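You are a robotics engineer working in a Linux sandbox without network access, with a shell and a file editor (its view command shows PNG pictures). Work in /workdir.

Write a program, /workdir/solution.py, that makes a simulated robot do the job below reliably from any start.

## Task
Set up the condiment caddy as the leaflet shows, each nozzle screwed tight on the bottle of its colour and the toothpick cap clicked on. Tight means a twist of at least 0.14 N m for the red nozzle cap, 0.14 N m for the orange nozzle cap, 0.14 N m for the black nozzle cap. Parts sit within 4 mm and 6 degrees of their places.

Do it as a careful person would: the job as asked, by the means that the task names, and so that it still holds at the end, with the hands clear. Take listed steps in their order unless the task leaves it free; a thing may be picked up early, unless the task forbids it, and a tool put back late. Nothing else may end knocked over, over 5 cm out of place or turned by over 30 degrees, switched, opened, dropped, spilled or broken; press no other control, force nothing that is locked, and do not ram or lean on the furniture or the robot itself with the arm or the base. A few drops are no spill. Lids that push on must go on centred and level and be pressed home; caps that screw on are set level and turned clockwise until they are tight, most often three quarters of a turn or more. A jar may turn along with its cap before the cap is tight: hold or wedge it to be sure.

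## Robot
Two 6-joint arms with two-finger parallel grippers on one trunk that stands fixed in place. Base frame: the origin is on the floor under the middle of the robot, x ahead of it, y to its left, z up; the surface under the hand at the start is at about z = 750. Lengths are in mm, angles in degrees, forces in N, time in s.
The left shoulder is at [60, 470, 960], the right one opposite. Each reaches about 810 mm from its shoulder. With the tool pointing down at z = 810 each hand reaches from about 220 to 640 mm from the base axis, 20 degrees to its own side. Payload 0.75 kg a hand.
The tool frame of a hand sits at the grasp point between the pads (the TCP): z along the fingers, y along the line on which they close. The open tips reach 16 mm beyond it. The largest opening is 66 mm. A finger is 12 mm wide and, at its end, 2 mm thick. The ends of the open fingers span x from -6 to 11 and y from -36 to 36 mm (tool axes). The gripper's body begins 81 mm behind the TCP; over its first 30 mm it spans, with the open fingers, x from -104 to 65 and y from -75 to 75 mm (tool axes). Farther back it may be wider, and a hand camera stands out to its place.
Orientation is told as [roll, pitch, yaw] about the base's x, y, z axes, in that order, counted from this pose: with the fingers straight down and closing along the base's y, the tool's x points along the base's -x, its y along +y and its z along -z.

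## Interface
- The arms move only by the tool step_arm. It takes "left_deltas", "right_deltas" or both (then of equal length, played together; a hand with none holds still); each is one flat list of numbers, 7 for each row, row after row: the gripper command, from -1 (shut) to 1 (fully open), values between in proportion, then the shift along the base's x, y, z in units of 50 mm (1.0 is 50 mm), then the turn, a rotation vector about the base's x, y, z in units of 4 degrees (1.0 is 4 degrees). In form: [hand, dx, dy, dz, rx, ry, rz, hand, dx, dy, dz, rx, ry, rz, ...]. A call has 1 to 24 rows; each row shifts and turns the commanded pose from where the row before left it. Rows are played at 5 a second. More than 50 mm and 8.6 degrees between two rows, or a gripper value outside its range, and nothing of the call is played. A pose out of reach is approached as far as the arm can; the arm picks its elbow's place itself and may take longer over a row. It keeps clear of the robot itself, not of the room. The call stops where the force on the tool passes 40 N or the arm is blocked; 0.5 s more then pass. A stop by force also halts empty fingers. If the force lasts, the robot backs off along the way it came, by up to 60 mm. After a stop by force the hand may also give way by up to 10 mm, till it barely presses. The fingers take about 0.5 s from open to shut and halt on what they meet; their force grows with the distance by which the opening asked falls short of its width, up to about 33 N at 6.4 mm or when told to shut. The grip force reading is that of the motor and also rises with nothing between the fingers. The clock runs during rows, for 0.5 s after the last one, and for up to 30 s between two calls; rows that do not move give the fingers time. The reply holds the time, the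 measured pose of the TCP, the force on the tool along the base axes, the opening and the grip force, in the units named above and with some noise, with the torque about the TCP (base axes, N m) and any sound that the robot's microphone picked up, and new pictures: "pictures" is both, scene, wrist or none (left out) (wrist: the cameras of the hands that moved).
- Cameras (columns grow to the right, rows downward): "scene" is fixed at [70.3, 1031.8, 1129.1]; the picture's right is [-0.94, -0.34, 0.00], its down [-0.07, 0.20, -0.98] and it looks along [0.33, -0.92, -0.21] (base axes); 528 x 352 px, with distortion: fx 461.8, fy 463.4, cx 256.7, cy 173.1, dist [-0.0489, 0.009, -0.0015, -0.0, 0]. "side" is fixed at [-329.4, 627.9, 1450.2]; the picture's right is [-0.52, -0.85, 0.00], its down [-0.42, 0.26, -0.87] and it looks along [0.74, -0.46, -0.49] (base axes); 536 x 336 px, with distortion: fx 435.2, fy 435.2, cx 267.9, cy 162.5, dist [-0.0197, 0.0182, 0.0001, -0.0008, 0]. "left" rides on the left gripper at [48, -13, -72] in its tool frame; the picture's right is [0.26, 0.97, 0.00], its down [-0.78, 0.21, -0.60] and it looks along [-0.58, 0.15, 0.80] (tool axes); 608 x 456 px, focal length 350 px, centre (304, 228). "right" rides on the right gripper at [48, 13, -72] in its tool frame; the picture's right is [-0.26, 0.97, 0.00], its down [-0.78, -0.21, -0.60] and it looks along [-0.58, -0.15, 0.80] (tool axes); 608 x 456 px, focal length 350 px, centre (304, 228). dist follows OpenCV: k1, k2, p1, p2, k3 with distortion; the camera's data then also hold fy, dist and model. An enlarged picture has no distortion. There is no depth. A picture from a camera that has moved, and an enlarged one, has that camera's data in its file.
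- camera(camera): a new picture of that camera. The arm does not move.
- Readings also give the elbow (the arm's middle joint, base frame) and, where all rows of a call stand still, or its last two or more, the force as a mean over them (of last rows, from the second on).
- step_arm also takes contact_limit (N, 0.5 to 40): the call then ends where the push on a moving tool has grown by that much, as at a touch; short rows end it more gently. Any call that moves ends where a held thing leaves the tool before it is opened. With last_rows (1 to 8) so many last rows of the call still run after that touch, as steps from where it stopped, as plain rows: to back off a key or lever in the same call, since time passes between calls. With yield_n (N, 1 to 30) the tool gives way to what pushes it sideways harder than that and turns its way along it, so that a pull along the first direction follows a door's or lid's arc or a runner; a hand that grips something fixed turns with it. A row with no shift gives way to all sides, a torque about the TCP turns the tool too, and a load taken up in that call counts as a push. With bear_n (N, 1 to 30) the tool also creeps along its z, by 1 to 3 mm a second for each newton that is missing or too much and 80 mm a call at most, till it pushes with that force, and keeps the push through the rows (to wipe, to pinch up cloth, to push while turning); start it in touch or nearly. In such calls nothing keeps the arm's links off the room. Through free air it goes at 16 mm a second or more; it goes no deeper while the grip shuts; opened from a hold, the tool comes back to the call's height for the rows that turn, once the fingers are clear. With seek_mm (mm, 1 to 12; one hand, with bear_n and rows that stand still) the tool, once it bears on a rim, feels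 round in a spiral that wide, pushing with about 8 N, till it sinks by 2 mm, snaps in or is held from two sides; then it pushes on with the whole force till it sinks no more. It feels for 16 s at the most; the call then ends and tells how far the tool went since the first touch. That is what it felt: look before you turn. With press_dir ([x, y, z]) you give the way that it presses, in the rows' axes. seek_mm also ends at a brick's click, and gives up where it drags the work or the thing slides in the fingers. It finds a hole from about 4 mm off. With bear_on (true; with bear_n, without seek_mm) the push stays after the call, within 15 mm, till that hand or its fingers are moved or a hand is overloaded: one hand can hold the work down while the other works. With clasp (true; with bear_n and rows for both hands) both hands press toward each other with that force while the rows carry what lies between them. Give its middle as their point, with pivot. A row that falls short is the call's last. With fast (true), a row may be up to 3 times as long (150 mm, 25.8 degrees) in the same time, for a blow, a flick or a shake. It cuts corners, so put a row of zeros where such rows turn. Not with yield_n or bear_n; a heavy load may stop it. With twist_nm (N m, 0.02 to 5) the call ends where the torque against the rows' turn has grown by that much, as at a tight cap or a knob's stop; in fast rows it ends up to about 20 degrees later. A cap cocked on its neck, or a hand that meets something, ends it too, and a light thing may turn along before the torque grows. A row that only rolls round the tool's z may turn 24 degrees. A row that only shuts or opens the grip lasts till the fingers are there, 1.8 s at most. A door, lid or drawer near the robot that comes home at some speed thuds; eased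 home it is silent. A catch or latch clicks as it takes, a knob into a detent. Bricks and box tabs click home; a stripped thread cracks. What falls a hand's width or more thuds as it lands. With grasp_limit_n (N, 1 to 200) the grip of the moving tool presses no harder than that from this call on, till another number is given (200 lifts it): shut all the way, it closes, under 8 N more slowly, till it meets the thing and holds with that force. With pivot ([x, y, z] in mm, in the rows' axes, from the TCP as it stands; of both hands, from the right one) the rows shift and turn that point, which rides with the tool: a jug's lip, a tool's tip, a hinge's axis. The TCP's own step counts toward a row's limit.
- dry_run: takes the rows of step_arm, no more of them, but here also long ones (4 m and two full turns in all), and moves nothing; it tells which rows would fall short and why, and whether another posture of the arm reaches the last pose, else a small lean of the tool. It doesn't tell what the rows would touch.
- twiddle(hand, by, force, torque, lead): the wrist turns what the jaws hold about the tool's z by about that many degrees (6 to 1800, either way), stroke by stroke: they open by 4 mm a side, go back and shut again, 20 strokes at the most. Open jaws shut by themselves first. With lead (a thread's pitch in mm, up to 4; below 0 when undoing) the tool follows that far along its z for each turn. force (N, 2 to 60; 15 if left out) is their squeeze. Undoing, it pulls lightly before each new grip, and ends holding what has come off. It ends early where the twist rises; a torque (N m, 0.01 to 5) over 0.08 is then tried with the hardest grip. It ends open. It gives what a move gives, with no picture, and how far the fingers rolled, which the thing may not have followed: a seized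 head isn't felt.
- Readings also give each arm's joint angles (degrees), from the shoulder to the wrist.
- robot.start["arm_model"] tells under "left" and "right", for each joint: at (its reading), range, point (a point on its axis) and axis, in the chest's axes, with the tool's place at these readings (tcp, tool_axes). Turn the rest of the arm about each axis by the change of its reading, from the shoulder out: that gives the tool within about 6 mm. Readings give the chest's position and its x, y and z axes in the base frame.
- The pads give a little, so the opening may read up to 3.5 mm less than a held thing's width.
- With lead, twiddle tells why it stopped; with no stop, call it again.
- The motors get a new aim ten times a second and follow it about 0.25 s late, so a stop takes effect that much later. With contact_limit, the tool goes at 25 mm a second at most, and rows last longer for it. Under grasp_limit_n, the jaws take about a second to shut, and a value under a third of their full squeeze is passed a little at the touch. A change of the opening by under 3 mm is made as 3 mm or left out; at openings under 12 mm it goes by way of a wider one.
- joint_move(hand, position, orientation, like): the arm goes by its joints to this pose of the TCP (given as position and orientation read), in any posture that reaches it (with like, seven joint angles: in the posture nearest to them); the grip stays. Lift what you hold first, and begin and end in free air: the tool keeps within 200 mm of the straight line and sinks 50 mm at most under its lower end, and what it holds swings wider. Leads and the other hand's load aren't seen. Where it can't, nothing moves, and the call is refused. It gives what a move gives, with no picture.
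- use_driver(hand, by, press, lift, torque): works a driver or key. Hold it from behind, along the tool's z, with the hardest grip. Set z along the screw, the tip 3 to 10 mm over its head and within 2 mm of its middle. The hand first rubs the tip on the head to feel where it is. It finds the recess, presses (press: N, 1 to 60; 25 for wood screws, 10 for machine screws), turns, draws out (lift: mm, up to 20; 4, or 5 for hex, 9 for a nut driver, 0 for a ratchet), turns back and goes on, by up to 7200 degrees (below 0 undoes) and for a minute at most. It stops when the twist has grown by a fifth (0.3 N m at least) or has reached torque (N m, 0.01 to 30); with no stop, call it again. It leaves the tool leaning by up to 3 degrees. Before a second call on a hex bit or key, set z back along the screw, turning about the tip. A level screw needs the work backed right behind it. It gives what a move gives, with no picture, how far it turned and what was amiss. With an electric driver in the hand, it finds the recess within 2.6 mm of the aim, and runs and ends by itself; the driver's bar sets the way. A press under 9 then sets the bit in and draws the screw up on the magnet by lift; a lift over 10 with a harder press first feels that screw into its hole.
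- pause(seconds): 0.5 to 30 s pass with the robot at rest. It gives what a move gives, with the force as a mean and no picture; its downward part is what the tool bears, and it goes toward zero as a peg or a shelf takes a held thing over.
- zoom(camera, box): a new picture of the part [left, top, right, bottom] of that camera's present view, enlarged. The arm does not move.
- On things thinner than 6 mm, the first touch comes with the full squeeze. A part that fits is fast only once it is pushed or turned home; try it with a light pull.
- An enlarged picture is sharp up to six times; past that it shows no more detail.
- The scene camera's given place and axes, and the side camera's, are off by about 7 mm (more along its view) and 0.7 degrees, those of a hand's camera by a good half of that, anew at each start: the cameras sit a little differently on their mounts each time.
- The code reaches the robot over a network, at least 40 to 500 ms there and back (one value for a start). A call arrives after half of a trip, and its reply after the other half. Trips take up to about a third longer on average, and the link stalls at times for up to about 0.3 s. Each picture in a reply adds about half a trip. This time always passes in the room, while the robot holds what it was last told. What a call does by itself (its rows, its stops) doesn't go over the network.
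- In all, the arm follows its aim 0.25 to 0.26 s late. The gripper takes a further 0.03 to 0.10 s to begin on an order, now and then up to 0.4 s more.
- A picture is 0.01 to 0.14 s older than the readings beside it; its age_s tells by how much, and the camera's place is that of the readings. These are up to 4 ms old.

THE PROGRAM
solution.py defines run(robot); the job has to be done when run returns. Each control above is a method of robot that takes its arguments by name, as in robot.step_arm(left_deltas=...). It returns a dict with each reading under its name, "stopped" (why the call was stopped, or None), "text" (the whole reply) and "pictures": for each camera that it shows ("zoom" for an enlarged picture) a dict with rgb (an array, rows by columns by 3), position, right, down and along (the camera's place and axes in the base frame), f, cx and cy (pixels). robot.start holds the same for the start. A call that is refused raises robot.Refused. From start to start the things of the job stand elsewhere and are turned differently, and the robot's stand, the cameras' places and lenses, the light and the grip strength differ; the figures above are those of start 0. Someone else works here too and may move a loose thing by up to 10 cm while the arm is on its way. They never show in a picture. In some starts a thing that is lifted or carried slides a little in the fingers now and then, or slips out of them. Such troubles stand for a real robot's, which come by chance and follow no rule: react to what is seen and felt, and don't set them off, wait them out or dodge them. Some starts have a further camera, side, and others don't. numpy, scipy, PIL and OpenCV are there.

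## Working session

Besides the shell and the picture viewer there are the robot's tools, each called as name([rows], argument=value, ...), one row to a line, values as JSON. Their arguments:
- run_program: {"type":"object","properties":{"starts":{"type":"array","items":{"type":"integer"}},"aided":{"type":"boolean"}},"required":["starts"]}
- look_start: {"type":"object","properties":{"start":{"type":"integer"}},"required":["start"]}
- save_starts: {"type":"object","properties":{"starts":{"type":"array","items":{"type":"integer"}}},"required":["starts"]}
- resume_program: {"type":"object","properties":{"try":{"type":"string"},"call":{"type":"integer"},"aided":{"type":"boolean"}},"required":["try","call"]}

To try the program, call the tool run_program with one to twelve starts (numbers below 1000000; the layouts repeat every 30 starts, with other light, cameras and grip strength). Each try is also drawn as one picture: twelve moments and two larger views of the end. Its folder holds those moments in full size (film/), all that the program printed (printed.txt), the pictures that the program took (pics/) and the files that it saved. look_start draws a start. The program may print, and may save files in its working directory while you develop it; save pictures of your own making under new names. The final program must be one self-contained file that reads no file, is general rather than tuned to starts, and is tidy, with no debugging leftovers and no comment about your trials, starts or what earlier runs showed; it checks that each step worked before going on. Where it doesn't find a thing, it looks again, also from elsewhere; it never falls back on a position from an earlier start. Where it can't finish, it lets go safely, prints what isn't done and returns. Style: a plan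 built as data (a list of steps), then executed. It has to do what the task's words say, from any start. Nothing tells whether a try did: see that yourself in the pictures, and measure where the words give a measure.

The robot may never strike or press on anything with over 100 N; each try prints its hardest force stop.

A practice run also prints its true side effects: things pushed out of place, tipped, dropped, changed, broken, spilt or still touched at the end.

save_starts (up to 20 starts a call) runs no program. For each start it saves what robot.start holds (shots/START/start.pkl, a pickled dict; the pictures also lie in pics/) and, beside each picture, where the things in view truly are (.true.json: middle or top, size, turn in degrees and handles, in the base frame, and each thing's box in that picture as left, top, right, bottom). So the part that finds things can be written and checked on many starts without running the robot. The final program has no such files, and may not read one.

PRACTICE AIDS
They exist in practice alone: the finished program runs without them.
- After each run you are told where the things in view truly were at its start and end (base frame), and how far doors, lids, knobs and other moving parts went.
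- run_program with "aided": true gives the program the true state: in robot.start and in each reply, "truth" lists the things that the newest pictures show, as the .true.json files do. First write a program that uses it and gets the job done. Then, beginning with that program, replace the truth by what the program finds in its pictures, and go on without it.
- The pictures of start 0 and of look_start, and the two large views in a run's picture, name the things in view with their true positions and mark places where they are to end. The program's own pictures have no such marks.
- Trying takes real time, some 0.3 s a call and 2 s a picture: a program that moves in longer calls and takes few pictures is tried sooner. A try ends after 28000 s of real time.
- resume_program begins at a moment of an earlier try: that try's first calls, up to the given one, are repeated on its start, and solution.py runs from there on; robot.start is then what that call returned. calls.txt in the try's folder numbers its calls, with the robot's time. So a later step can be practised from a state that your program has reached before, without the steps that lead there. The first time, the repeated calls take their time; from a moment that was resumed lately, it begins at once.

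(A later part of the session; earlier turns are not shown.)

```bash
cd /workdir/src; cat 50_motion.py 60_calibrate.py
```

```text
# ---------------------------------------------------------------- moving without collisions

class Obstacles:
    """Rounded boxes and balls to keep clear of, and the table."""

    def __init__(self, placed, balls=None):
        blocks = np.vstack([shape.blocks for shape, _ in placed])
        frames = np.array([T for shape, T in placed for _ in shape.blocks])
        self.axes = frames[:, :3, :3]
        self.middles = frames[:, :3, 3] + np.einsum("bij,bj->bi", self.axes, blocks[:, :3])
        self.sizes = norm(blocks[:, 3:6])
        self.corners = blocks[:, 6:]
        self.halves = blocks[:, 3:6] - self.corners * [1, 1, 0]
        self.balls = balls

    def gaps(self, centres, radii=0.0, floor=True):
        """The free space around each ball."""
        gaps = centres[:, 2] - TABLE if floor else np.full(len(centres), 99.0)
        low, high = centres.min(axis=0), centres.max(axis=0)
        near = norm(self.middles - np.clip(self.middles, low, high)) < self.sizes + 80
        if near.any():
            local = (centres - self.middles[near, None]) @ self.axes[near]
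            out = abs(local) - self.halves[near, None]
            x, y, z = out[..., 0], out[..., 1], out[..., 2]
            flat = (np.hypot(np.maximum(x, 0), np.maximum(y, 0)) + np.minimum(np.maximum(x, y), 0)
                    - self.corners[near])
            solid = np.hypot(np.maximum(flat, 0), np.maximum(z, 0)) + np.minimum(np.maximum(flat, z), 0)
            gaps = np.minimum(gaps, solid.min(axis=0))
        if self.balls is not None:
            others, sizes = self.balls
            near = norm(others - np.clip(others, low, high)) < sizes + 80
            if near.any():
                apart = norm(centres - others[near, None]) - sizes[near, None]
                gaps = np.minimum(gaps, apart.min(axis=0))
        return gaps - radii


def between(arm, a, b, hold=None):
    """Joint angles along a move; a held thing tips no more than it has to."""
    if hold is None:
        span = norm(arm.tool(b)[:3, 3] - arm.tool(a)[:3, 3])
        return list(np.linspace(a, b, 2 + int(max(span / 18, abs(b - a).max() / (3.5 * DEG))))[1:])
    path, loose = [a], between(arm, a, b)
    first, last = ((arm.tool(q) @ hold)[:3, 2] for q in (a, b))
    for k, q in enumerate(loose, 1):
        T = arm.tool(q)
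        wanted = unit(first + (last - first) * k / len(loose))
        q = arm.joints(turned(T, swing((T @ hold)[:3, 2], wanted), T[:3, 3] - HAND * T[:3, 2]))
        if q is None or abs(q - path[-1]).max() > 14 * DEG:
            return None
        path.append(q)
    return path[1:]


def straight(arm, A, B, step=8.0):
    """Joint angles along a straight move of the tool, or None."""
    turn = norm(rotvec(B[:3, :3] @ A[:3, :3].T))
    count = 1 + int(max(norm(B[:3, 3] - A[:3, 3]) / step, turn / (4 * DEG)))
    path = [arm.joints(blend(A, B, t)) for t in np.linspace(0, 1, count + 1)]
    if any(q is None for q in path) or abs(np.diff(path, axis=0)).max() > 20 * DEG:
        return None
    return path[1:]


class Rig:
    """The robot and what is known of the things around it."""

    def __init__(self, robot):
        self.robot = robot
        self.arms = [Arm(name, robot.start) for name in ("left", "right")]
        self.things = catalogue()
        self.unknown = []
        self.spots = []
        self.reply = robot.start

    def other(self, arm):
        return self.arms[1 - self.arms.index(arm)]

    def placed(self, but=()):
        return [(thing.shape, thing.pose) for thing in self.things.values()
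                if thing.pose is not None and thing not in but]

    def obstacles(self, arm=None, but=()):
        """Everything in an arm's way; the other arm counts if the arm is given."""
        balls = None
        if arm is not None:
            other = self.other(arm)
            centres, radii = other.balls(other.q, other.opening)
            keep = (radii > 0) | (np.arange(len(radii)) % 7 == 0)
            balls = centres[keep], radii[keep] + 30
            but = (*but, arm.load)
        return Obstacles([(DECK, pose(p=(12, 0, 12))), *self.unknown, *self.placed(but)], balls)

    def call(self, control, **arguments):
        self.reply = getattr(self.robot, control)(**arguments)
        for arm in self.arms:
            arm.read(self.reply)
            if arm.load is not None:
                arm.load.pose = arm.tool() @ arm.hold
        return self.reply

    def send(self, arm, commands, **options):
        """Plays one row for each commanded pose; returns why it was stopped, if it was."""
        for k in range(0, len(commands), 24):
            rows = []
            for T in commands[k:k + 24]:
                rows += [2 * arm.grip / WIDEST - 1, *(T[:3, 3] - arm.command[:3, 3]) / 50,
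                         *rotvec(T[:3, :3] @ arm.command[:3, :3].T) / (4 * DEG)]
                arm.command = T
            reply = self.call("step_arm", **{arm.name + "_deltas": list(map(float, rows))}, **options)
            if reply["stopped"]:
                arm.restart()
                return reply["stopped"]
        return None

    def play(self, arm, path, speed=200.0, rest=0, **options):
        """Moves through joint angles, leading each joint by what its friction holds back."""
        poses = [arm.command]
        for q in path:
            arm.sense = np.clip(arm.sense + (q - arm.aim) / (0.1 * DEG), -1, 1)
            arm.aim = q
            poses.append(shifted(chain(q + arm.bias + arm.sense * FRICTION)[2], arm.shoulder))
        lengths = [max(norm(B[:3, 3] - A[:3, 3]) / (speed / 5),
                       norm(rotvec(B[:3, :3] @ A[:3, :3].T)) / (8 * DEG * min(1, speed / 100)), 1e-6)
                   for A, B in zip(poses, poses[1:])]
        marks = np.r_[0, np.cumsum(lengths)]
        ticks = np.linspace(0, marks[-1], 2 + int(marks[-1]))[1:]
        places = np.interp(ticks, marks, np.arange(len(poses)))
        commands = [blend(poses[k], poses[k + 1], t - k)
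                    for t in places for k in [min(int(t), len(poses) - 2)]]
        return self.send(arm, commands + commands[-1:] * rest, **options)

    def open(self, arm, width, **options):
        arm.grip = float(np.clip(width, 0, WIDEST))
        self.send(arm, [arm.command], **options)

    def gap(self, arm, q, obstacles, opening=None, load=None, hold=None):
        """The least free space around an arm and what it holds."""
        centres, radii = arm.balls(q, arm.opening if opening is None else opening)
        if load is not None:
            skin = apply(arm.tool(q) @ hold, load.shape.skin)
            centres, radii = np.vstack([centres, skin]), np.r_[radii, np.zeros(len(skin))]
        return obstacles.gaps(centres, radii).min()

    def route(self, arm, goal, margin=22.0):
        """A clear way to joint angles: direct, or by raised and drawn-in postures."""
        obstacles, start = self.obstacles(arm), arm.aim
        hold = arm.hold if arm.load is not None else None

        def gap(q):
            return self.gap(arm, q, obstacles, max(arm.opening, arm.grip), arm.load, hold)

        ends = [(arm.tool(q)[:3, 3], gap(q)) for q in (start, goal)]

        def leg(a, b):
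            path = between(arm, a, b, hold)
            for k in RANDOM.permutation(len(path or [])):
                here = arm.tool(path[k])[:3, 3]
                needed = min([margin] + [room - 2 + 0.15 * norm(here - end) for end, room in ends])
                if gap(path[k]) < needed:
                    return None
            return path

        def raised(q, reach):
            T = arm.tool(q)
            inward = unit((arm.shoulder - T[:3, 3]) * [1, 1, 0])
            shift = reach * (RANDOM.uniform(0.2, 1) * UP + RANDOM.uniform(0, 1) ** 2 * inward
                             + RANDOM.normal(0, 0.2, 3))
            return arm.joints(shifted(T, shift))

        direct = leg(start, goal)
        if direct:
            return direct
        outs, ins = [], []
        for attempt in range(150):
            reach = min(50 + 10 * attempt, 320)
            for known, fresh, end in ((ins, outs, start), (outs, ins, goal)):
                via = raised(end, reach)
                near = via is not None and (leg(end, via) if end is start else leg(via, end))
                for other, far in known[::-1][:4] if near else ():
                    across = leg(via, other) if end is start else leg(other, via)
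                    if across:
                        return near + across + far if end is start else far + across + near
                if near:
                    fresh.append((via, near))
        return None

    def travel(self, arm, goal):
        path = self.route(arm, goal)
        if path is None:
            raise Trouble(f"the {arm.name} arm finds no clear way")
        stopped = self.play(arm, path, 160 if arm.load else 230)
        if stopped:
            raise Trouble(f"the {arm.name} arm was stopped: {stopped}")

    def glide(self, arm, T, speed=80.0, rest=0, **options):
        """A straight move from where the tool was last sent."""
        path = straight(arm, arm.tool(arm.aim), T)
        if path is None:
            raise Trouble(f"the {arm.name} arm cannot reach")
        return self.play(arm, path, speed, rest, **options)

    def learn(self, arm, gain=1.0):
        """Corrects later commands by how far the joints have come to rest from their aim."""
        arm.bias = arm.bias + gain * np.clip(arm.aim - arm.q, -4 * DEG, 4 * DEG)

    def swoop(self, arm, T, back, beyond=0.0, **options):
        """Backs off and comes in again, each joint from the same side every time."""
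        q, far = arm.joints(T), arm.joints(shifted(T, back))
        if q is None or far is None:
            raise Trouble(f"the {arm.name} arm cannot reach")
        side = np.where(far - q > -0.05 * DEG, 1, -1)
        self.play(arm, [q + side * np.maximum(abs(far - q), 0.4 * DEG)], 120)
        onward = straight(arm, T, shifted(T, -unit(back) * beyond)) if beyond else []
        return self.play(arm, [q] + (onward or []), 25, 1, **options)

    def settle(self, arm, T, back, tolerance, point=(0, 0, 0), tries=6):
        """Brings a point that rides on the tool to its place; returns how far it is off."""
        for attempt in range(tries):
            self.learn(arm, 1.0 if attempt < 2 else 0.6)
            self.swoop(arm, T, back)
            miss = apply(arm.tool(), point) - apply(T, point)
            if norm(miss - 0.6 * unit(back) * (miss @ unit(back))) < tolerance:
                break
        return miss

    def snap(self, arm, box=None):
        """A new view through a hand's camera, enlarged if a box is given."""
        if box is None:
            picture = self.robot.camera(camera=arm.name)["pictures"][arm.name]
        else:
            picture = self.robot.zoom(camera=arm.name, box=box)["pictures"]["zoom"]
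        tool = arm.tool(arm.joints_at(picture))
        return View(picture, tool @ arm.mount, arm.fingers(tool, arm.opening))


# ---------------------------------------------------------------- calibrating on the caddy

ERROR_SPREAD = np.r_[np.array([1.5, 1.5, 2, 3, 3, 3]) * DEG, [3] * 3, [0.4 * DEG] * 3,
                     [3] * 3, [0.8 * DEG] * 3]
NOT_YET_SEEN = [(Shape([box((190, 900), (-620, 520), (750, 880))], step=999), np.eye(4)),
                (Shape([box((-450, 450), (0, 200), (0, 330))], step=999),
                 pose(rz(-90 * DEG) @ LEAFLET_LEAN, (570, -200, TABLE)))]


def tool_axes(azimuth, tilt, lean=0.0, spin=0.0):
    """The tool pointing down, then tipped outward along an azimuth."""
    return rz(azimuth) @ ry(-tilt) @ rx(lean) @ TOOL_DOWN @ rz(spin)


def aimed(arm, target, distance, axes):
    """Joint angles that show a point a little above the middle of the hand's picture."""
    ray = axes @ arm.mount[:3, :3] @ unit(np.array([0, -0.18, 1]))
    return arm.joints(pose(axes, target - distance * ray - axes @ arm.mount[:3, 3]))


def viewpoints(rig, arm, target, distances, count, wide=1.0):
    """Random clear postures from which the hand's camera is turned to a point."""
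    obstacles, found = rig.obstacles(arm), []
    outward = heading(target - arm.shoulder)
    for _ in range(count * 15):
        axes = tool_axes(outward + wide * RANDOM.uniform(-60, 60) * DEG,
                         RANDOM.uniform(-35, 35) * DEG, wide * RANDOM.uniform(-25, 25) * DEG)
        q = aimed(arm, target, RANDOM.uniform(*distances), axes)
        if q is not None and rig.gap(arm, q, obstacles, None, arm.load, arm.hold) > 30:
            found.append(q)
            if len(found) == count:
                break
    return found


def park(rig, arm):
    """Moves an arm out of the other's way."""
    place = arm.shoulder + [270, -30 * arm.side, 110]
    q = arm.joints(pose(tool_axes(0, 0), place))
    if abs(q - arm.aim).max() > 2 * DEG:
        rig.travel(arm, q)


def caddy_candidates(view):
    """Poses at which the picture shows dark pockets in a bright top, laid out as the caddy's."""
    cell, half = 3.0, 56
    xs, ys = np.arange(120, 860, cell), np.arange(-520, 320, cell)
    plane = np.stack([*np.meshgrid(xs, ys), np.full((len(ys), len(xs)), TABLE + CADDY_TOP)], -1)
    light = np.log(lookup(view.image, view.project(plane)[0])[..., :2].sum(2) + 20)
    detail = np.clip(light - cv2.GaussianBlur(light, (0, 0), 6), -0.25, 0.25)
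    drawn = np.zeros((2 * half + 1,) * 2, np.float32)
    for x, y, *size in [(0, 0, 135, 80, 0), *POCKETS.values()]:
        corners = ring(0, *size, x=x, y=y)[:, :2] / cell + half
        cv2.fillPoly(drawn, [(corners * 8).astype(np.int32)], float(size[0] == 135), shift=3)
    drawn -= cv2.GaussianBlur(drawn, (0, 0), 4)
    found = []
    for yaw, scale in itertools.product(range(0, 360, 5), (0.94, 1, 1.06)):
        turn = cv2.getRotationMatrix2D((half, half), -yaw, scale)
        match = cv2.matchTemplate(detail, cv2.warpAffine(drawn, turn, drawn.shape), cv2.TM_CCORR)
        _, score, _, (column, row) = cv2.minMaxLoc(match)
        top = plane[row + half, column + half]
        top = top + (top - view.camera[:3, 3]) * (1 / scale - 1)
        found.append((score / scale, pose(rz(yaw * DEG), top - CADDY_TOP * UP)))
    return [T for _, T in sorted(found, key=lambda item: -item[0])[:5]]


def sight_caddy(view, guess, spread):
    """The caddy's pose as one picture alone shows it."""
    best = fit([view], CADDY, guess, spread) if guess is not None else Fit(None)
    if best.support < 0.5:
        best = max([best] + [fit([view], CADDY, T, freedom(5, 9, 2.5 * DEG, 2.5 * DEG))
                             for T in caddy_candidates(view)], key=lambda found: found.support)
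    if best.support > 0.25:
        best = fit([view], CADDY, best.pose, freedom(3, 4, DEG, DEG), passes=(0.4, 0, 0), blur=0)
    return best


def adjust(rig, sightings, state):
    """Finds the caddy's place and both arms' errors from what the cameras saw of the caddy."""
    spread = np.r_[500, 500, 10, ERROR_SPREAD, ERROR_SPREAD]

    def adopt(x):
        rig.things["caddy"].pose = pose(rz(x[2]), (x[0], x[1], TABLE))
        for arm, errors in zip(rig.arms, x[3:].reshape(2, -1)):
            arm.set_errors(errors)

    def residuals(scaled):
        adopt(scaled * spread)
        caddy, out = rig.things["caddy"].pose, [scaled]
        for arm, q, seen, weights in sightings:
            T = arm.tool(q) @ arm.mount @ seen
            miss = weights @ np.r_[apply(T, CADDY.middle) - apply(caddy, CADDY.middle),
                                   rotvec(T[:3, :3] @ caddy[:3, :3].T)]
            out.append(miss / (1 + miss @ miss / 30) ** 0.25)
        return np.concatenate(out)

    solved = least_squares(residuals, state / spread, max_nfev=12)
    misses = residuals(solved.x)[len(spread):].reshape(-1, 6)
    return solved.x * spread, norm(misses)


def calibrate(rig, count=8):
    """Looks at the caddy from many sides with each hand; returns the pictures' makings."""
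    caddy, sightings, shots, state = rig.things["caddy"], [], [], None
    floor = np.diag([0.25] * 3 + [0.05 * DEG] * 3) ** 2
    for arm in rig.arms[::-1]:
        park(rig, rig.other(arm))
        used = []
        for _ in range(2 * count):
            if caddy.pose is None:
                target = np.array([490, -100, TABLE]) + RANDOM.normal(0, 8, 3) * len(shots) * (1 - UP)
                choices = viewpoints(rig, arm, target, (400, 460), 20, 0.4)
                q = max(choices, key=lambda q: -(arm.tool(q) @ arm.mount)[2, 2])
            else:
                choices = viewpoints(rig, arm, caddy.middle, (240, 400), 40, min(1, 0.4 + len(used) / 3))
                q = max(choices, key=lambda q: min(
                    norm((q - old) * [2, 1.5, 1.5, 1, 1, 0.6]) for old in used or [-q]))
            rig.travel(arm, q)
            rig.send(arm, [arm.command] * 2)
            view = rig.snap(arm)
            q = arm.joints(view.camera @ inverse(arm.mount))
            q = arm.q if q is None else q
            shots.append((arm, q, view))
            doubt = 1 / (1 + len(used))
            seen = sight_caddy(view, caddy.pose, freedom(14, 10, 2.5 * DEG, 2.5 * DEG) * doubt)
            if seen.support < 0.4:
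                continue
            used.append(q)
            weights = np.linalg.cholesky(np.linalg.inv(
                4 * np.linalg.inv(seen.information + 1e-6 * np.eye(6)) + floor)).T
            sightings.append((arm, q, inverse(view.camera) @ seen.pose, weights))
            if state is None:
                state = np.r_[seen.pose[:2, 3], heading(seen.pose[:3, 0]), np.zeros(36)]
            state, misses = adjust(rig, sightings, state)
            if len(used) == count:
                break
        if len(used) < 4:
            raise Trouble("the caddy is not to be seen")
    return shots, misses
```

```bash
cd /workdir/src; cat 70_plan.py; cat ../dev/plan_test.py
```

```text
# ---------------------------------------------------------------- choosing grasps

STANDOFF = 55.0


@dataclass(eq=False)
class Grasp:
    """tool: the tool's pose in the thing's frame; tilt: its angle to the thing's axis."""
    tool: np.ndarray
    tilt: float
    cost: float


@dataclass
class Stance:
    """An arm with a grasp on a thing that is at a pose, its fingers opening so wide."""
    arm: Arm
    grasp: Grasp
    pose: np.ndarray
    opening: float
    cost: float

    @property
    def tool(self):
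        return self.pose @ self.grasp.tool


def grasps_of(thing):
    """Grasps across the thing's y that leave the hand's body clear of it."""
    itself, found = Obstacles([(thing.shape, pose(p=(0, 0, 2 * TABLE)))]), []
    steepest = 70 if thing.pose[2, 2] > 0.7 else 150
    small = thing.grips[0][1] < 25
    for (rank, (x, z)), tilt, back in itertools.product(
            enumerate(thing.grips), range(-steepest, steepest + 1, 10), (7, 10.5) if small else (4,)):
        T = pose(tool_axes(0, tilt * DEG), (x, 0, z)) @ pose(p=(0, 0, -back))
        gaps = itself.gaps(*hand_balls(shifted(T, 2 * TABLE * UP), thing.width + 10))
        if gaps[:FINGERS_END].min() > 2 and gaps[FINGERS_END:].min() > 3:
            found.append(Grasp(T, tilt * DEG, 0.4 * (rank > 0) + 0.3 * (back > 8)))
    return found


def posture_cost(arm, q):
    """Grows with a tilted tool, a stretched arm and joints near their ends."""
    _, wrist, T = chain(q)
    tilt = np.arccos(np.clip(-T[2, 2], -1, 1))
    room = np.minimum(q - JOINT_LOW, JOINT_HIGH - q)[3:] / DEG
    return (0.8 * (tilt / (50 * DEG)) ** 2 + max(0, norm(wrist) - LONGEST + 30) ** 2 / 900
            + (np.maximum(0, 1 - room / [50, 15, 35]) ** 2).sum() + 0.1 * abs(q[5]) + 0.1 * abs(q[3]))


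def squeeze_cost(arm, q, opening, obstacles):
    """Grows as the hand comes near other things; infinite if it would touch them."""
    gaps = obstacles.gaps(*arm.balls(q, opening))
    fingers, body = gaps[:FINGERS_END].min(), gaps[FINGERS_END:].min()
    if fingers < 2 or body < 3:
        return np.inf
    return 1.5 * max(0, 1 - fingers / 9) ** 2 + 3 * max(0, 1 - body / 18) ** 2


def best_stance(arm, thing, grasp, poses, obstacles, rise):
    """The best of the poses for coming in with open fingers and for rising with the thing."""
    reachable, best = [], None
    for P in poses:
        T = P @ grasp.tool
        q = arm.joints(T) if T[2, 2] < -0.1 else None
        if q is not None:
            reachable.append((posture_cost(arm, q), P, T, q))
    for cost, P, T, q in sorted(reachable, key=lambda item: item[0]):
        if best is not None and cost >= best.cost:
            break
        for spare, extra in ((20, 0), (14, 0.3), (9, 1)):
            opening = min(WIDEST, thing.width + spare)
            tight = squeeze_cost(arm, q, opening, obstacles) + extra
            if tight == np.inf or (best is not None and cost + tight >= best.cost):
                continue
            ways = [(arm.joints(shifted(T, way * share)), width) for share in (0.3, 0.6, 1)
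                    for way, width in ((-STANDOFF * T[:3, 2], opening), (rise * UP, thing.width))]
            if any(way is None or abs(way - q).max() > 50 * DEG for way, _ in ways):
                break
            tight = max([tight] + [squeeze_cost(arm, way, width, obstacles) for way, width in ways])
            if tight < np.inf and (best is None or cost + tight < best.cost):
                best = Stance(arm, grasp, P, opening, cost + tight)
    return best


def stances(rig, thing, T, among, rise):
    """For each (arm, grasp) that can hold the thing at a pose, the best way to do so."""
    obstacles, poses, found = rig.obstacles(but=[thing]), thing.variants(T), {}
    for arm, grasp in among:
        stance = best_stance(arm, thing, grasp, poses, obstacles, rise)
        if stance:
            found[arm, grasp] = stance
    return found


def lift_of(thing):
    """How far a thing is raised straight up to be free of what it stands in."""
    if thing.base.pose is not None and norm(thing.pose[:2, 3] - thing.goal[:2, 3]) < 15:
        return max(30, thing.goal[2, 3] + thing.depth + 15 - thing.pose[2, 3])
    return 35


def cheapest(found):
    """Only the few best stances of each arm."""
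    ranked = sorted(found, key=lambda key: found[key].cost + key[1].cost)
    return [key for arm in {key[0] for key in ranked} for key in
            [key for key in ranked if key[0] is arm][:7]]


def free_spots(rig, thing, arms, count):
    """Roomy places on the table within reach of these arms."""
    room = rig.obstacles(but=[thing]).gaps(rig.spots + 14 * UP, floor=False)
    room = room - norm(thing.shape.high[:2])
    far = np.max([norm((rig.spots - arm.shoulder)[:, :2]) for arm in arms], axis=0)
    score = (np.minimum(room, 75) - 0.25 * np.maximum(far - 540, 0) - 0.4 * np.maximum(380 - far, 0)
             - 0.02 * norm(rig.spots - thing.middle) - 999 * (room < 12))
    chosen = []
    for k in np.argsort(-score):
        if len(chosen) < count and room[k] >= 12 and all(norm(rig.spots[k] - old) > 45 for old in chosen):
            chosen.append(rig.spots[k])
    return chosen


def on_table(thing, T):
    return shifted(T, (TABLE - apply(T, np.vstack(thing.shape.solids))[:, 2].min()) * UP)


def put_stance(rig, arm, thing, grasp, spot, rest, yaw=None):
    """How to set a thing down; one that rights itself may be let go while it still leans."""
    leans = [0.0]
    if rest[2, 2] > 0.9 and thing.topple and abs(grasp.tilt) > 45 * DEG:
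        leans = np.sign(grasp.tilt) * thing.topple * np.array([0.3, 0.65, 1])
    obstacles, best = rig.obstacles(but=[thing]), None
    for lean in leans:
        poses = [on_table(thing, pose(rz(a), spot) @ pose(ry(lean)) @ rest @ pose(rz(flip)))
                 for a in (np.arange(24) * 15 * DEG if yaw is None else [yaw])
                 for flip in ((0, np.pi) if yaw is not None or rest[2, 2] < 0.9 else (0,))]
        stance = best_stance(arm, thing, grasp, poses, obstacles, 30)
        if stance:
            stance.cost += 2 * lean ** 2
            best = stance if best is None or stance.cost < best.cost else best
    return best


def via_table(rig, thing, picks, places, grasps):
    """The best way to set the thing down where the next transfer gets it further."""
    best, upright = (np.inf, None), np.eye(4)
    takers = cheapest(places)
    lying = thing.pose[2, 2] < 0.7
    givers = [key for key in picks if abs(key[1].tilt) <= 65 * DEG + thing.topple]
    givers = cheapest({key: picks[key] for key in givers}) if lying else cheapest(picks)
    for giver, taker in itertools.product({key[0] for key in givers}, {key[0] for key in takers}):
        for spot in free_spots(rig, thing, [giver, taker], 5):
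            for yaw in np.arange(0, thing.period, 15 * DEG) if thing.period else [None]:
                onward = stances(rig, thing, pose(rz(yaw or 0), spot),
                                 [key for key in takers if key[0] is taker], 30)
                rest = min([8.0 if lying else np.inf] + [
                    stance.cost + places[key].cost + key[1].cost for key, stance in onward.items()])
                for key in givers:
                    cost = picks[key].cost + key[1].cost + rest
                    if key[0] is giver and cost < best[0]:
                        put = put_stance(rig, giver, thing, key[1], spot, upright, yaw)
                        if put and cost + put.cost < best[0]:
                            best = cost + put.cost, (picks[key], put)
    if best[1] is None and lying:
        return turn_round(rig, thing, picks, grasps)
    return best


def turn_round(rig, thing, picks, grasps):
    """The best way to lay a lying thing down again so that it can be stood up."""
    best = (np.inf, None)
    rest = pose(ry(angle(thing.pose[:3, 2], UP)), (-thing.shape.middle[2] / 3, 0, 0))
    righting = [grasp for grasp in grasps if abs(grasp.tilt) <= 55 * DEG + thing.topple]
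    for arm in {key[0] for key in picks}:
        for spot, yaw in itertools.product(free_spots(rig, thing, [arm], 4), np.arange(12) * 30 * DEG):
            laid = on_table(thing, pose(rz(yaw), spot) @ rest)
            onward = stances(rig, thing, laid, [(arm, grasp) for grasp in righting], 30)
            for key in cheapest(picks) if onward else ():
                cost = 8 + picks[key].cost + min(stance.cost for stance in onward.values())
                if key[0] is arm and cost < best[0]:
                    put = put_stance(rig, arm, thing, key[1], spot, rest, yaw)
                    if put and cost + put.cost < best[0]:
                        best = cost + put.cost, (picks[key], put)
    return best


def hands_apart(thing, first, second):
    """The least space between two hands that are both on a thing."""
    a, ra = hand_balls(first, thing.width + 14)
    b, rb = hand_balls(second, thing.width + 14)
    return (norm(a[:, None] - b) - ra[:, None] - rb).min()


def meeting(rig, thing, giver, tool, takers):
    """The best place in the air to pass a thing on; tool is the giver's pose on the thing."""
    best, taker = (np.inf, None), rig.other(giver)
    obstacles = rig.obstacles(but=[thing])
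    for grasp, later in takers:
        for variant in thing.variants(np.eye(4)):
            mine = variant @ grasp.tool
            apart = hands_apart(thing, tool, mine)
            base = later + max(0, 1 - apart / 25) ** 2 * 3
            if apart < 7 or base >= best[0]:
                continue
            # The hands point at each other as squarely as the two grasps allow.
            across = unit(tool[:3, 2] - mine[:3, 2])
            down = tool[:3, 2] + mine[:3, 2] - 0.2 * UP
            down = unit(down - across * (across @ down))
            wanted = np.array([[0, -giver.side, 0], -UP, np.cross([0, -giver.side, 0], -UP)])
            square = wanted.T @ np.array([across, down, np.cross(across, down)])
            for x, z, roll in itertools.product((330, 400), (990, 1050), (0, -25, -50)):
                R = ry(roll * DEG) @ square
                P = pose(R, np.array([x, 0, z]) - R @ (tool[:3, 3] + mine[:3, 3]) / 2)
                cost = base
                for arm, T in ((giver, P @ tool), (taker, P @ mine)):
                    q, away = arm.joints(T), arm.joints(shifted(T, -STANDOFF * T[:3, 2]))
                    if q is None or away is None or cost >= best[0]:
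                        cost = np.inf
                    else:
                        cost += 0.5 * posture_cost(arm, q) + squeeze_cost(arm, q, WIDEST, obstacles)
                if cost < best[0] and obstacles.gaps(apply(P, thing.shape.skin)).min() > 30:
                    best = cost, Stance(taker, Grasp(mine, grasp.tilt, grasp.cost), P,
                                        thing.width + 20, cost)
    return best


def takers_of(places, arm):
    return [(key[1], places[key].cost + key[1].cost) for key in
            sorted(places, key=lambda key: places[key].cost + key[1].cost) if key[0] is arm][:10]


def via_hands(rig, thing, picks, places):
    best = (np.inf, None)
    for key in sorted(picks, key=lambda key: picks[key].cost + key[1].cost)[:14]:
        first = picks[key].cost + key[1].cost
        takers = [(grasp, cost) for grasp, cost in takers_of(places, rig.other(key[0]))
                  if first + cost + 1 < best[0]]
        cost, meet = meeting(rig, thing, key[0], key[1].tool, takers)
        if first + cost < best[0]:
            best = first + cost, (picks[key], meet)
    return best


def plan_transfer(rig, thing):
    """What to do next with a thing: ("seat" | "table" | "hands", where to pick, where to)."""
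    grasps = grasps_of(thing)
    everyone = list(itertools.product(rig.arms, grasps))
    picks = stances(rig, thing, thing.pose, everyone, lift_of(thing))
    places = stances(rig, thing, thing.goal, everyone, thing.depth + 30)
    ways = [(picks[key].cost + places[key].cost + key[1].cost, "seat", picks[key], places[key])
            for key in picks if key in places]
    if min([way[0] for way in ways], default=np.inf) > 5:
        if thing.topple is None:
            cost, found = via_hands(rig, thing, picks, places)
        else:
            cost, found = via_table(rig, thing, picks, places, grasps)
        if found:
            ways.append((cost + 2, "hands" if thing.topple is None else "table", *found))
    if not ways:
        raise Trouble(f"no way is found to carry the {thing.name}")
    return min(ways, key=lambda way: way[0])


def plan_strokes(rig, nozzle):
    """The arm and the arc of tool poses with which a nozzle is best turned clockwise."""
    best, obstacles = (np.inf, None, None), rig.obstacles(but=[nozzle])
    grip = nozzle.goal[:3, 3] + 6 * UP
    for arm, tilt in itertools.product(rig.arms, range(-40, 66, 5)):
        tools = [pose(tool_axes(a * DEG, tilt * DEG), grip) @ pose(p=(0, 0, -8))
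                 for a in heading(grip - arm.shoulder) / DEG + 180 * (tilt < 0) + np.arange(90, -91, -10)]
        joints = [arm.joints(T) for T in tools]
        costs = [np.inf if q is None else posture_cost(arm, q)
                 + squeeze_cost(arm, q, nozzle.width + 12, obstacles) for q in joints]
        for first, last in itertools.combinations(range(len(tools)), 2):
            if not 3 <= last - first <= 12 or max(costs[first:last + 1]) == np.inf:
                continue
            if abs(np.diff(joints[first:last + 1], axis=0)).max() > 25 * DEG:
                continue
            cost = max(costs[first:last + 1]) + 14 / (last - first)
            if cost < best[0] and all(arm.joints(shifted(T, -STANDOFF * T[:3, 2])) is not None
                                      for T in (tools[first], tools[last])):
                best = cost, arm, tools[first:last + 1]
    if best[1] is None:
        raise Trouble(f"no way is found to turn the {nozzle.name}")
    return best


from exp import *
import json,re,types
def layout(s):
    txt=open('/workdir/dev/lay.txt').read().split('== ')[s+1];out={}
    for m in re.finditer(r'^\s+([a-z ]+?)\s+(\[.*?\]) (\[.*?\]) (\S+) (\d+)',txt,re.M):
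        o=dict(name=m[1],centre=json.loads(m[2]),yaw=float(m[4]),tilt=float(m[5]));out[NAMES[m[1]]]=tpose(o)
    return out
def spots(rig):
    pts=np.vstack([apply(t.pose,t.shape.skin)[:,:2] for t in rig.things.values() if t.pose is not None and t.name!='leaflet']);eq=ConvexHull(pts).equations
    g=box(np.arange(200,720,15),np.arange(-560,520,15),[TABLE]);return g[(g[:,:2]@eq[:,:2].T+eq[:,2]).max(1)<-20]
def make(s):
    rig=Rig(types.SimpleNamespace(start=pickle.load(open(f'/workdir/shots/{s}/start.pkl','rb'))))
    for n,T in layout(s).items(): rig.things[n].pose=T
    th=rig.things;th['rack'].pose=th['handle'].pose@pose(p=(0,0,-8));rig.spots=spots(rig)
    x=max([630]+[apply(t.pose,t.shape.skin)[:,0].max()+20 for t in th.values() if t.pose is not None and t.pose[1,3]<0])
    th['leaflet'].pose=pose(rz(-90*DEG)@LEAFLET_LEAN,(x,-230,752));return rig
def far(t): return -min(norm((t.goal[:3,3]-a.shoulder)[:2]) for a in RIG.arms)
if __name__=='__main__':
  for s in map(int,sys.argv[1:]):
    RIG=rig=make(s);th=rig.things;t0=time.time();out=[]
    col=('red','orange','black')
    for group in(['pot','cup','tissue box'],['lid'],[c+' bottle' for c in col]+['jar'],[c+' nozzle' for c in col],['jar cap'],['handle'],['card'],['chopsticks']):
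      for t in sorted([th[n] for n in group],key=far):
        txt=t.name.replace('bottle','B').replace('nozzle','N').replace('orange ','o').replace('black ','k').replace('red ','r').replace('tissue box','tis').replace('chopsticks','chop')+':'
        try:
          for i in range(5):
            c,kind,a,b=plan_transfer(rig,t);txt+='%s%d%s%.0f '%(a.arm.name[0].upper(),round(a.grasp.tilt/DEG),{'seat':'=','table':'_','hands':'>'}[kind],c)
            if kind!='table':break
            t.pose=b.pose if b.pose[2,2]<.7 else pose(rz(heading(b.pose[:3,0])),[*b.pose[:2,3],750])
          t.pose=t.goal
          if 'nozzle' in t.name:
            c,arm,tools=plan_strokes(rig,t);txt+='@%s%d/%d/%.0f '%(arm.name[0].upper(),round(angle(tools[0][:3,2],-UP)/DEG),10*len(tools)-10,c);t.pose=shifted(t.goal,-6*UP)
        except Trouble as e: txt+='FAIL('+str(e)[16:21]+') ';t.pose=t.goal
        if not re.fullmatch(r'[^:]*:[LR]-?\d+=[0-3] ',txt): out.append(txt)
    print(s,'%ds'%(time.time()-t0),'|'.join(out),flush=True)
```

```bash
cd /workdir/dev; cat exp.py; head -c 2500 lay.txt; cat mont.py
```

```text
import sys,pickle,time
from sol import *
np.set_printoptions(suppress=True,linewidth=200,precision=2)
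NAMES={'condiment caddy':'caddy','handle board':'handle','table number':'card','chilli sauce bottle':'red bottle','tomato sauce bottle':'orange bottle','soy sauce bottle':'black bottle','relish pot':'pot','pot lid':'lid','chopstick cup':'cup','chopstick bundle':'chopsticks','toothpick jar':'jar','tissue box':'tissue box','red nozzle cap':'red nozzle','orange nozzle cap':'orange nozzle','black nozzle cap':'black nozzle','toothpick jar cap':'jar cap'}
CAT=catalogue()
def tpose(o):
    n=NAMES[o['name']];S=CAT[n].shape
    R=rz(o['yaw']*DEG)@(rx(o['tilt']*DEG)@rz(90*DEG) if n=='chopsticks' else ry(o['tilt']*DEG))
    return pose(R,o['centre'])@pose(p=-S.middle*UP)
def truth(r): return {NAMES[o['name']]:tpose(o) for o in r['truth'] if o['name'] in NAMES}
def light(v): return dict(rgb=v.rgb,f=v.focal,cx=v.centre[0]+.5,cy=v.centre[1]+.5,camera=v.camera,screens=[T for _,T in v.screens])
def heavy(d): return View(d,d['camera'],list(zip(FINGERS,d['screens'])))
def overlay(v,placed,others=(),col=(0,255,0),im=None):
    if im is None: im=(255*(v.rgb/255)**.75).astype('u1').copy()
    for shape,T in placed:
        c=contour(v,shape,T,[p for p in others if p[1] is not T],most=400)
        for (x,y),o in zip(c.pixels,c.outer): cv2.circle(im,(int(x*16),int(y*16)),9,col if o else (255,0,255),-1,cv2.LINE_AA,4)
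    return im
import glob
def setup(robot,run):
    d=pickle.load(open(f'/workdir/runs/{run}/survey.pkl','rb'));tr=truth(robot.start)
    if 'arm_model' not in robot.start or len(robot.start['pictures'])<3:
        s=pickle.load(open(f'/workdir/shots/{run.split("start")[1]}/start.pkl','rb'));keep=robot.start;robot.start=s;rig=Rig(robot);robot.start=keep
        for a in rig.arms:a.read(keep);a.restart()
    else: rig=Rig(robot)
    for a,e in zip(rig.arms,d['errors']):a.set_errors(e)
    rig.fix=d['caddy']@inverse(d['truth']['caddy'])
    for n,T in tr.items(): rig.things[n].pose=rig.fix@T
    rig.things['rack'].pose=rig.fix@d['truth']['handle']@pose(p=(0,0,-8));rig.shots=[]
    return rig
def say(rig,arm,tag,*names):
    r=rig.reply;tr={NAMES[o['name']]:o for o in r.get('truth',[])}
    print('%5.1f'%r['time'],tag,'miss',arm.tool()[:3,3]-arm.tool(arm.aim)[:3,3],'F',r[arm.name+'_wrist_force'],'M',r[arm.name+'_wrist_torque'],'op',arm.opening,*[(tr[n]['centre'],tr[n]['yaw'],tr[n]['tilt']) for n in names if n in tr],*[l for l in r['text'].split('\n') if not l.startswith(('left','right','time','chest','truth'))])
def peek(rig,arm,*things):
    r=rig.robot.camera(camera=arm.name);p=r['pictures'][arm.name];tool=arm.tool(arm.joints_at(p));v=View(p,tool@arm.mount,arm.fingers(tool,arm.opening))
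    rig.reply={**rig.reply,'truth':r.get('truth',[])}
    out=[]
    for t,sp in things:
        f=fit([v],t.shape,t.pose,sp,rig.placed([t]));d=apply(f.pose,t.shape.middle)-t.middle
        print('   fit',t.name,'%.2f/%d'%(f.support,f.amount),d,rotvec(f.pose[:3,:3]@t.pose[:3,:3].T)/DEG)
        if f.support>.3:
            t.pose=f.pose
            if arm.load is t: arm.hold=inverse(arm.tool())@f.pose
    rig.shots.append(overlay(v,[(t.shape,t.pose) for t,_ in things],rig.placed()));return v
def grasp_at(p,az,tilt,spin=0): return pose(tool_axes(az,tilt*DEG,0,spin*DEG),p)
def pick(rig,arm,t,make,width,lift=45,**k):
    park(rig,rig.other(arm));arm.grip=min(66,width+18);T=make();back=-T[:3,2]
    rig.travel(arm,arm.joints(shifted(T,back*50)));rig.glide(arm,shifted(T,back*30),rest=2);rig.learn(arm)
    peek(rig,arm,(t,freedom(3,0,0,(3 if t.period or t.pose[2,2]<.5 else 0)*DEG)));T=make()
    rig.glide(arm,T,40,1);say(rig,arm,'at grasp')
    rig.open(arm,0,**k);say(rig,arm,'shut',t.name)
    peek(rig,arm,(t,freedom(2,1,2*DEG,(4 if t.period or t.pose[2,2]<.5 else 0)*DEG)));arm.load=t;arm.hold=inverse(arm.tool())@t.pose
    rig.glide(arm,shifted(T,lift*UP),rest=1);peek(rig,arm,(t,freedom(1,1,2*DEG,(2 if t.period or t.pose[2,2]<.5 else 0)*DEG)));say(rig,arm,'lifted',t.name)
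def leave(rig,arm,w,back):
    rig.open(arm,w,grasp_limit_n=200);arm.load=None;rig.glide(arm,shifted(arm.tool(arm.aim),back))
def nearest(t,ref):
    G=t.goal;a=heading((inverse(G)@ref)[:3,0]);a=a-wrap(a,t.period) if t.period else a
    return G@pose(rz(a))
def insert(rig,arm,t,yaw,tol=.8,hover=4,tries=5,over=5):
    ref=pose(rz(yaw));T=nearest(t,ref)@inverse(arm.hold)
    rig.travel(arm,arm.joints(shifted(T,UP*(t.depth+35))));rig.glide(arm,shifted(T,UP*(t.depth+14)),rest=2)
    peek(rig,arm,(t,freedom(1,1,2*DEG,2*DEG*bool(t.period))),(t.base,freedom(2,0,0,.5*DEG*bool(t.base.period))))
    T=nearest(t,ref)@inverse(arm.hold)
    for i in range(tries):
        m=rig.settle(arm,shifted(T,UP*(t.depth+hover)),12*UP,tol,arm.hold[:3,3]);say(rig,arm,'settled %s'%m)
        s=rig.glide(arm,shifted(T,UP*(t.depth-min(12,t.depth+over))),25,1);h=(t.pose[:3,3]-t.goal[:3,3]);say(rig,arm,'peck %s'%h)
        if h[2]<t.depth-3: break
        rig.glide(arm,shifted(T,UP*(t.depth+hover)))
    rig.glide(arm,shifted(T,-UP*over),30,1);say(rig,arm,'down %s'%(t.pose[:3,3]-t.goal[:3,3]));return T
def finish(rig,cols=5,scale=.62):
    import mont;mont.mont(rig.shots[-20:],out='shots.png',cols=cols,scale=scale)
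== 0 [391.6, 616.7, 1029.6] [376.8, -397.7, 1076.8] ['scene', 'right', 'left', 'side'] [0.2, -0.0, 960.0] [ 1. -0.  0.] [  70.3 1031.8 1129.1] (352, 528, 3) (456, 608, 3) 350.2
   condiment caddy      [494.0, -158.0, 767.0] [270.0, 160.0, 34.0] -91.0 0 [750.0, 784.0] 
   handle board         [678.0, 144.0, 813.0] [198.0, 12.0, 110.0] -74.0 0 [758.0, 868.0] 
   table number         [629.0, 131.0, 793.0] [56.0, 4.0, 70.0] -74.0 0 [758.0, 828.0] 
   chilli sauce bottle  [446.0, 116.0, 810.0] [46.0, 46.0, 120.0] 122.0 0 [750.0, 870.0] 
   tomato sauce bottle  [521.0, 311.0, 810.0] [46.0, 46.0, 120.0] 25.0 0 [750.0, 870.0] 
   soy sauce bottle     [368.0, 102.0, 810.0] [46.0, 46.0, 120.0] -12.0 0 [750.0, 870.0] 
   relish pot           [287.0, -357.0, 776.0] [54.0, 54.0, 52.0] -63.0 0 [750.0, 802.0] 
   pot lid              [327.0, -227.0, 763.0] [55.0, 55.0, 26.0] 86.0 0 [750.0, 776.0] 
   chopstick cup        [507.0, -337.0, 795.0] [44.0, 44.0, 90.0] 16.0 0 [750.0, 840.0] 
   chopstick bundle     [312.0, -74.0, 763.0] [31.0, 27.0, 200.0] -173.0 90 [750.0, 777.0] 
   toothpick jar        [440.0, -491.0, 781.0] [32.0, 32.0, 62.0] 49.0 0 [750.0, 812.0] 
   tissue box           [396.0, -423.0, 781.0] [76.0, 24.0, 62.0] 19.0 0 [750.0, 812.0] 
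   red nozzle cap       [346.0, 182.0, 762.0] [34.0, 34.0, 44.0] 97.0 116 [737.0, 787.0] 
   orange nozzle cap    [369.0, 243.0, 762.0] [34.0, 34.0, 44.0] 152.0 116 [737.0, 787.0] 
   black nozzle cap     [670.0, -49.0, 762.0] [34.0, 34.0, 44.0] -26.0 116 [737.0, 787.0] 
   toothpick jar cap    [507.0, -522.0, 757.0] [38.0, 38.0, 15.0] -179.0 0 [750.0, 765.0] 
== 1 [339.7, 92.2, 968.3] [320.2, -148.7, 1028.8] ['scene', 'right', 'left', 'side'] [-0.0, -0.1, 960.1] [ 1. -0.  0.] [ 574.2  834.5 1273.4] (352, 528, 3) (456, 608, 3) 350.2
   condiment caddy      [469.0, -65.0, 767.0] [270.0, 160.0, 34.0] -86.0 0 [750.0, 784.0] 
   handle board         [473.0, 223.0, 813.0] [198.0, 12.0, 110.0] -66.0 0 [758.0, 868.0] 
   table number         [428.0, 202.0, 793.0] [56.0, 4.0, 70.0] -66.0 0 [758.0, 828.0] 
   chilli sauce bottle  [674.0, 263.0, 810.0] [46.0, 46.0, 120.0] 64.0 0 [750.0, 870.0] 
   tomato sauce bottle  [270.0, 92.0, 810.0] [46.0, 46.0, 120.0] -28.0 0 [750.0, 870.0] 
   soy sauce bottle     [607.0, -42.0, 810.0] [46.0, 46.0, 120.0] 118.0 0 [750.0, 870.0] 
   relish pot           [317.0, -232.0, 776.0] [54.0, 54.0, 52.0] 100.0 0 [750.0, 802.0] 
   pot lid              [396.0, -394.0, 763.0] [55.0, 55.0, 26.0] -166.0 0 [75import cv2,numpy as np
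def mont(ims,out='/workdir/dev/t.png',cols=3,scale=1,labels=None):
    h=max(i.shape[0] for i in ims);w=max(i.shape[1] for i in ims);L=[]
    for k,i in enumerate(ims):
        if i.ndim==2:i=np.dstack([i]*3)
        c=np.zeros((h,w,3),np.uint8);c[:i.shape[0],:i.shape[1]]=i[:,:,::-1]
        if scale!=1:c=cv2.resize(c,None,fx=scale,fy=scale,interpolation=cv2.INTER_AREA if scale<1 else cv2.INTER_CUBIC)
        cv2.putText(c,str(labels[k] if labels is not None else k),(4,18),0,.6,(0,255,255),2);L.append(c)
    while len(L)%cols:L.append(np.zeros_like(L[0]))
    cv2.imwrite(out,np.vstack([np.hstack(L[i:i+cols]) for i in range(0,len(L),cols)]))
```

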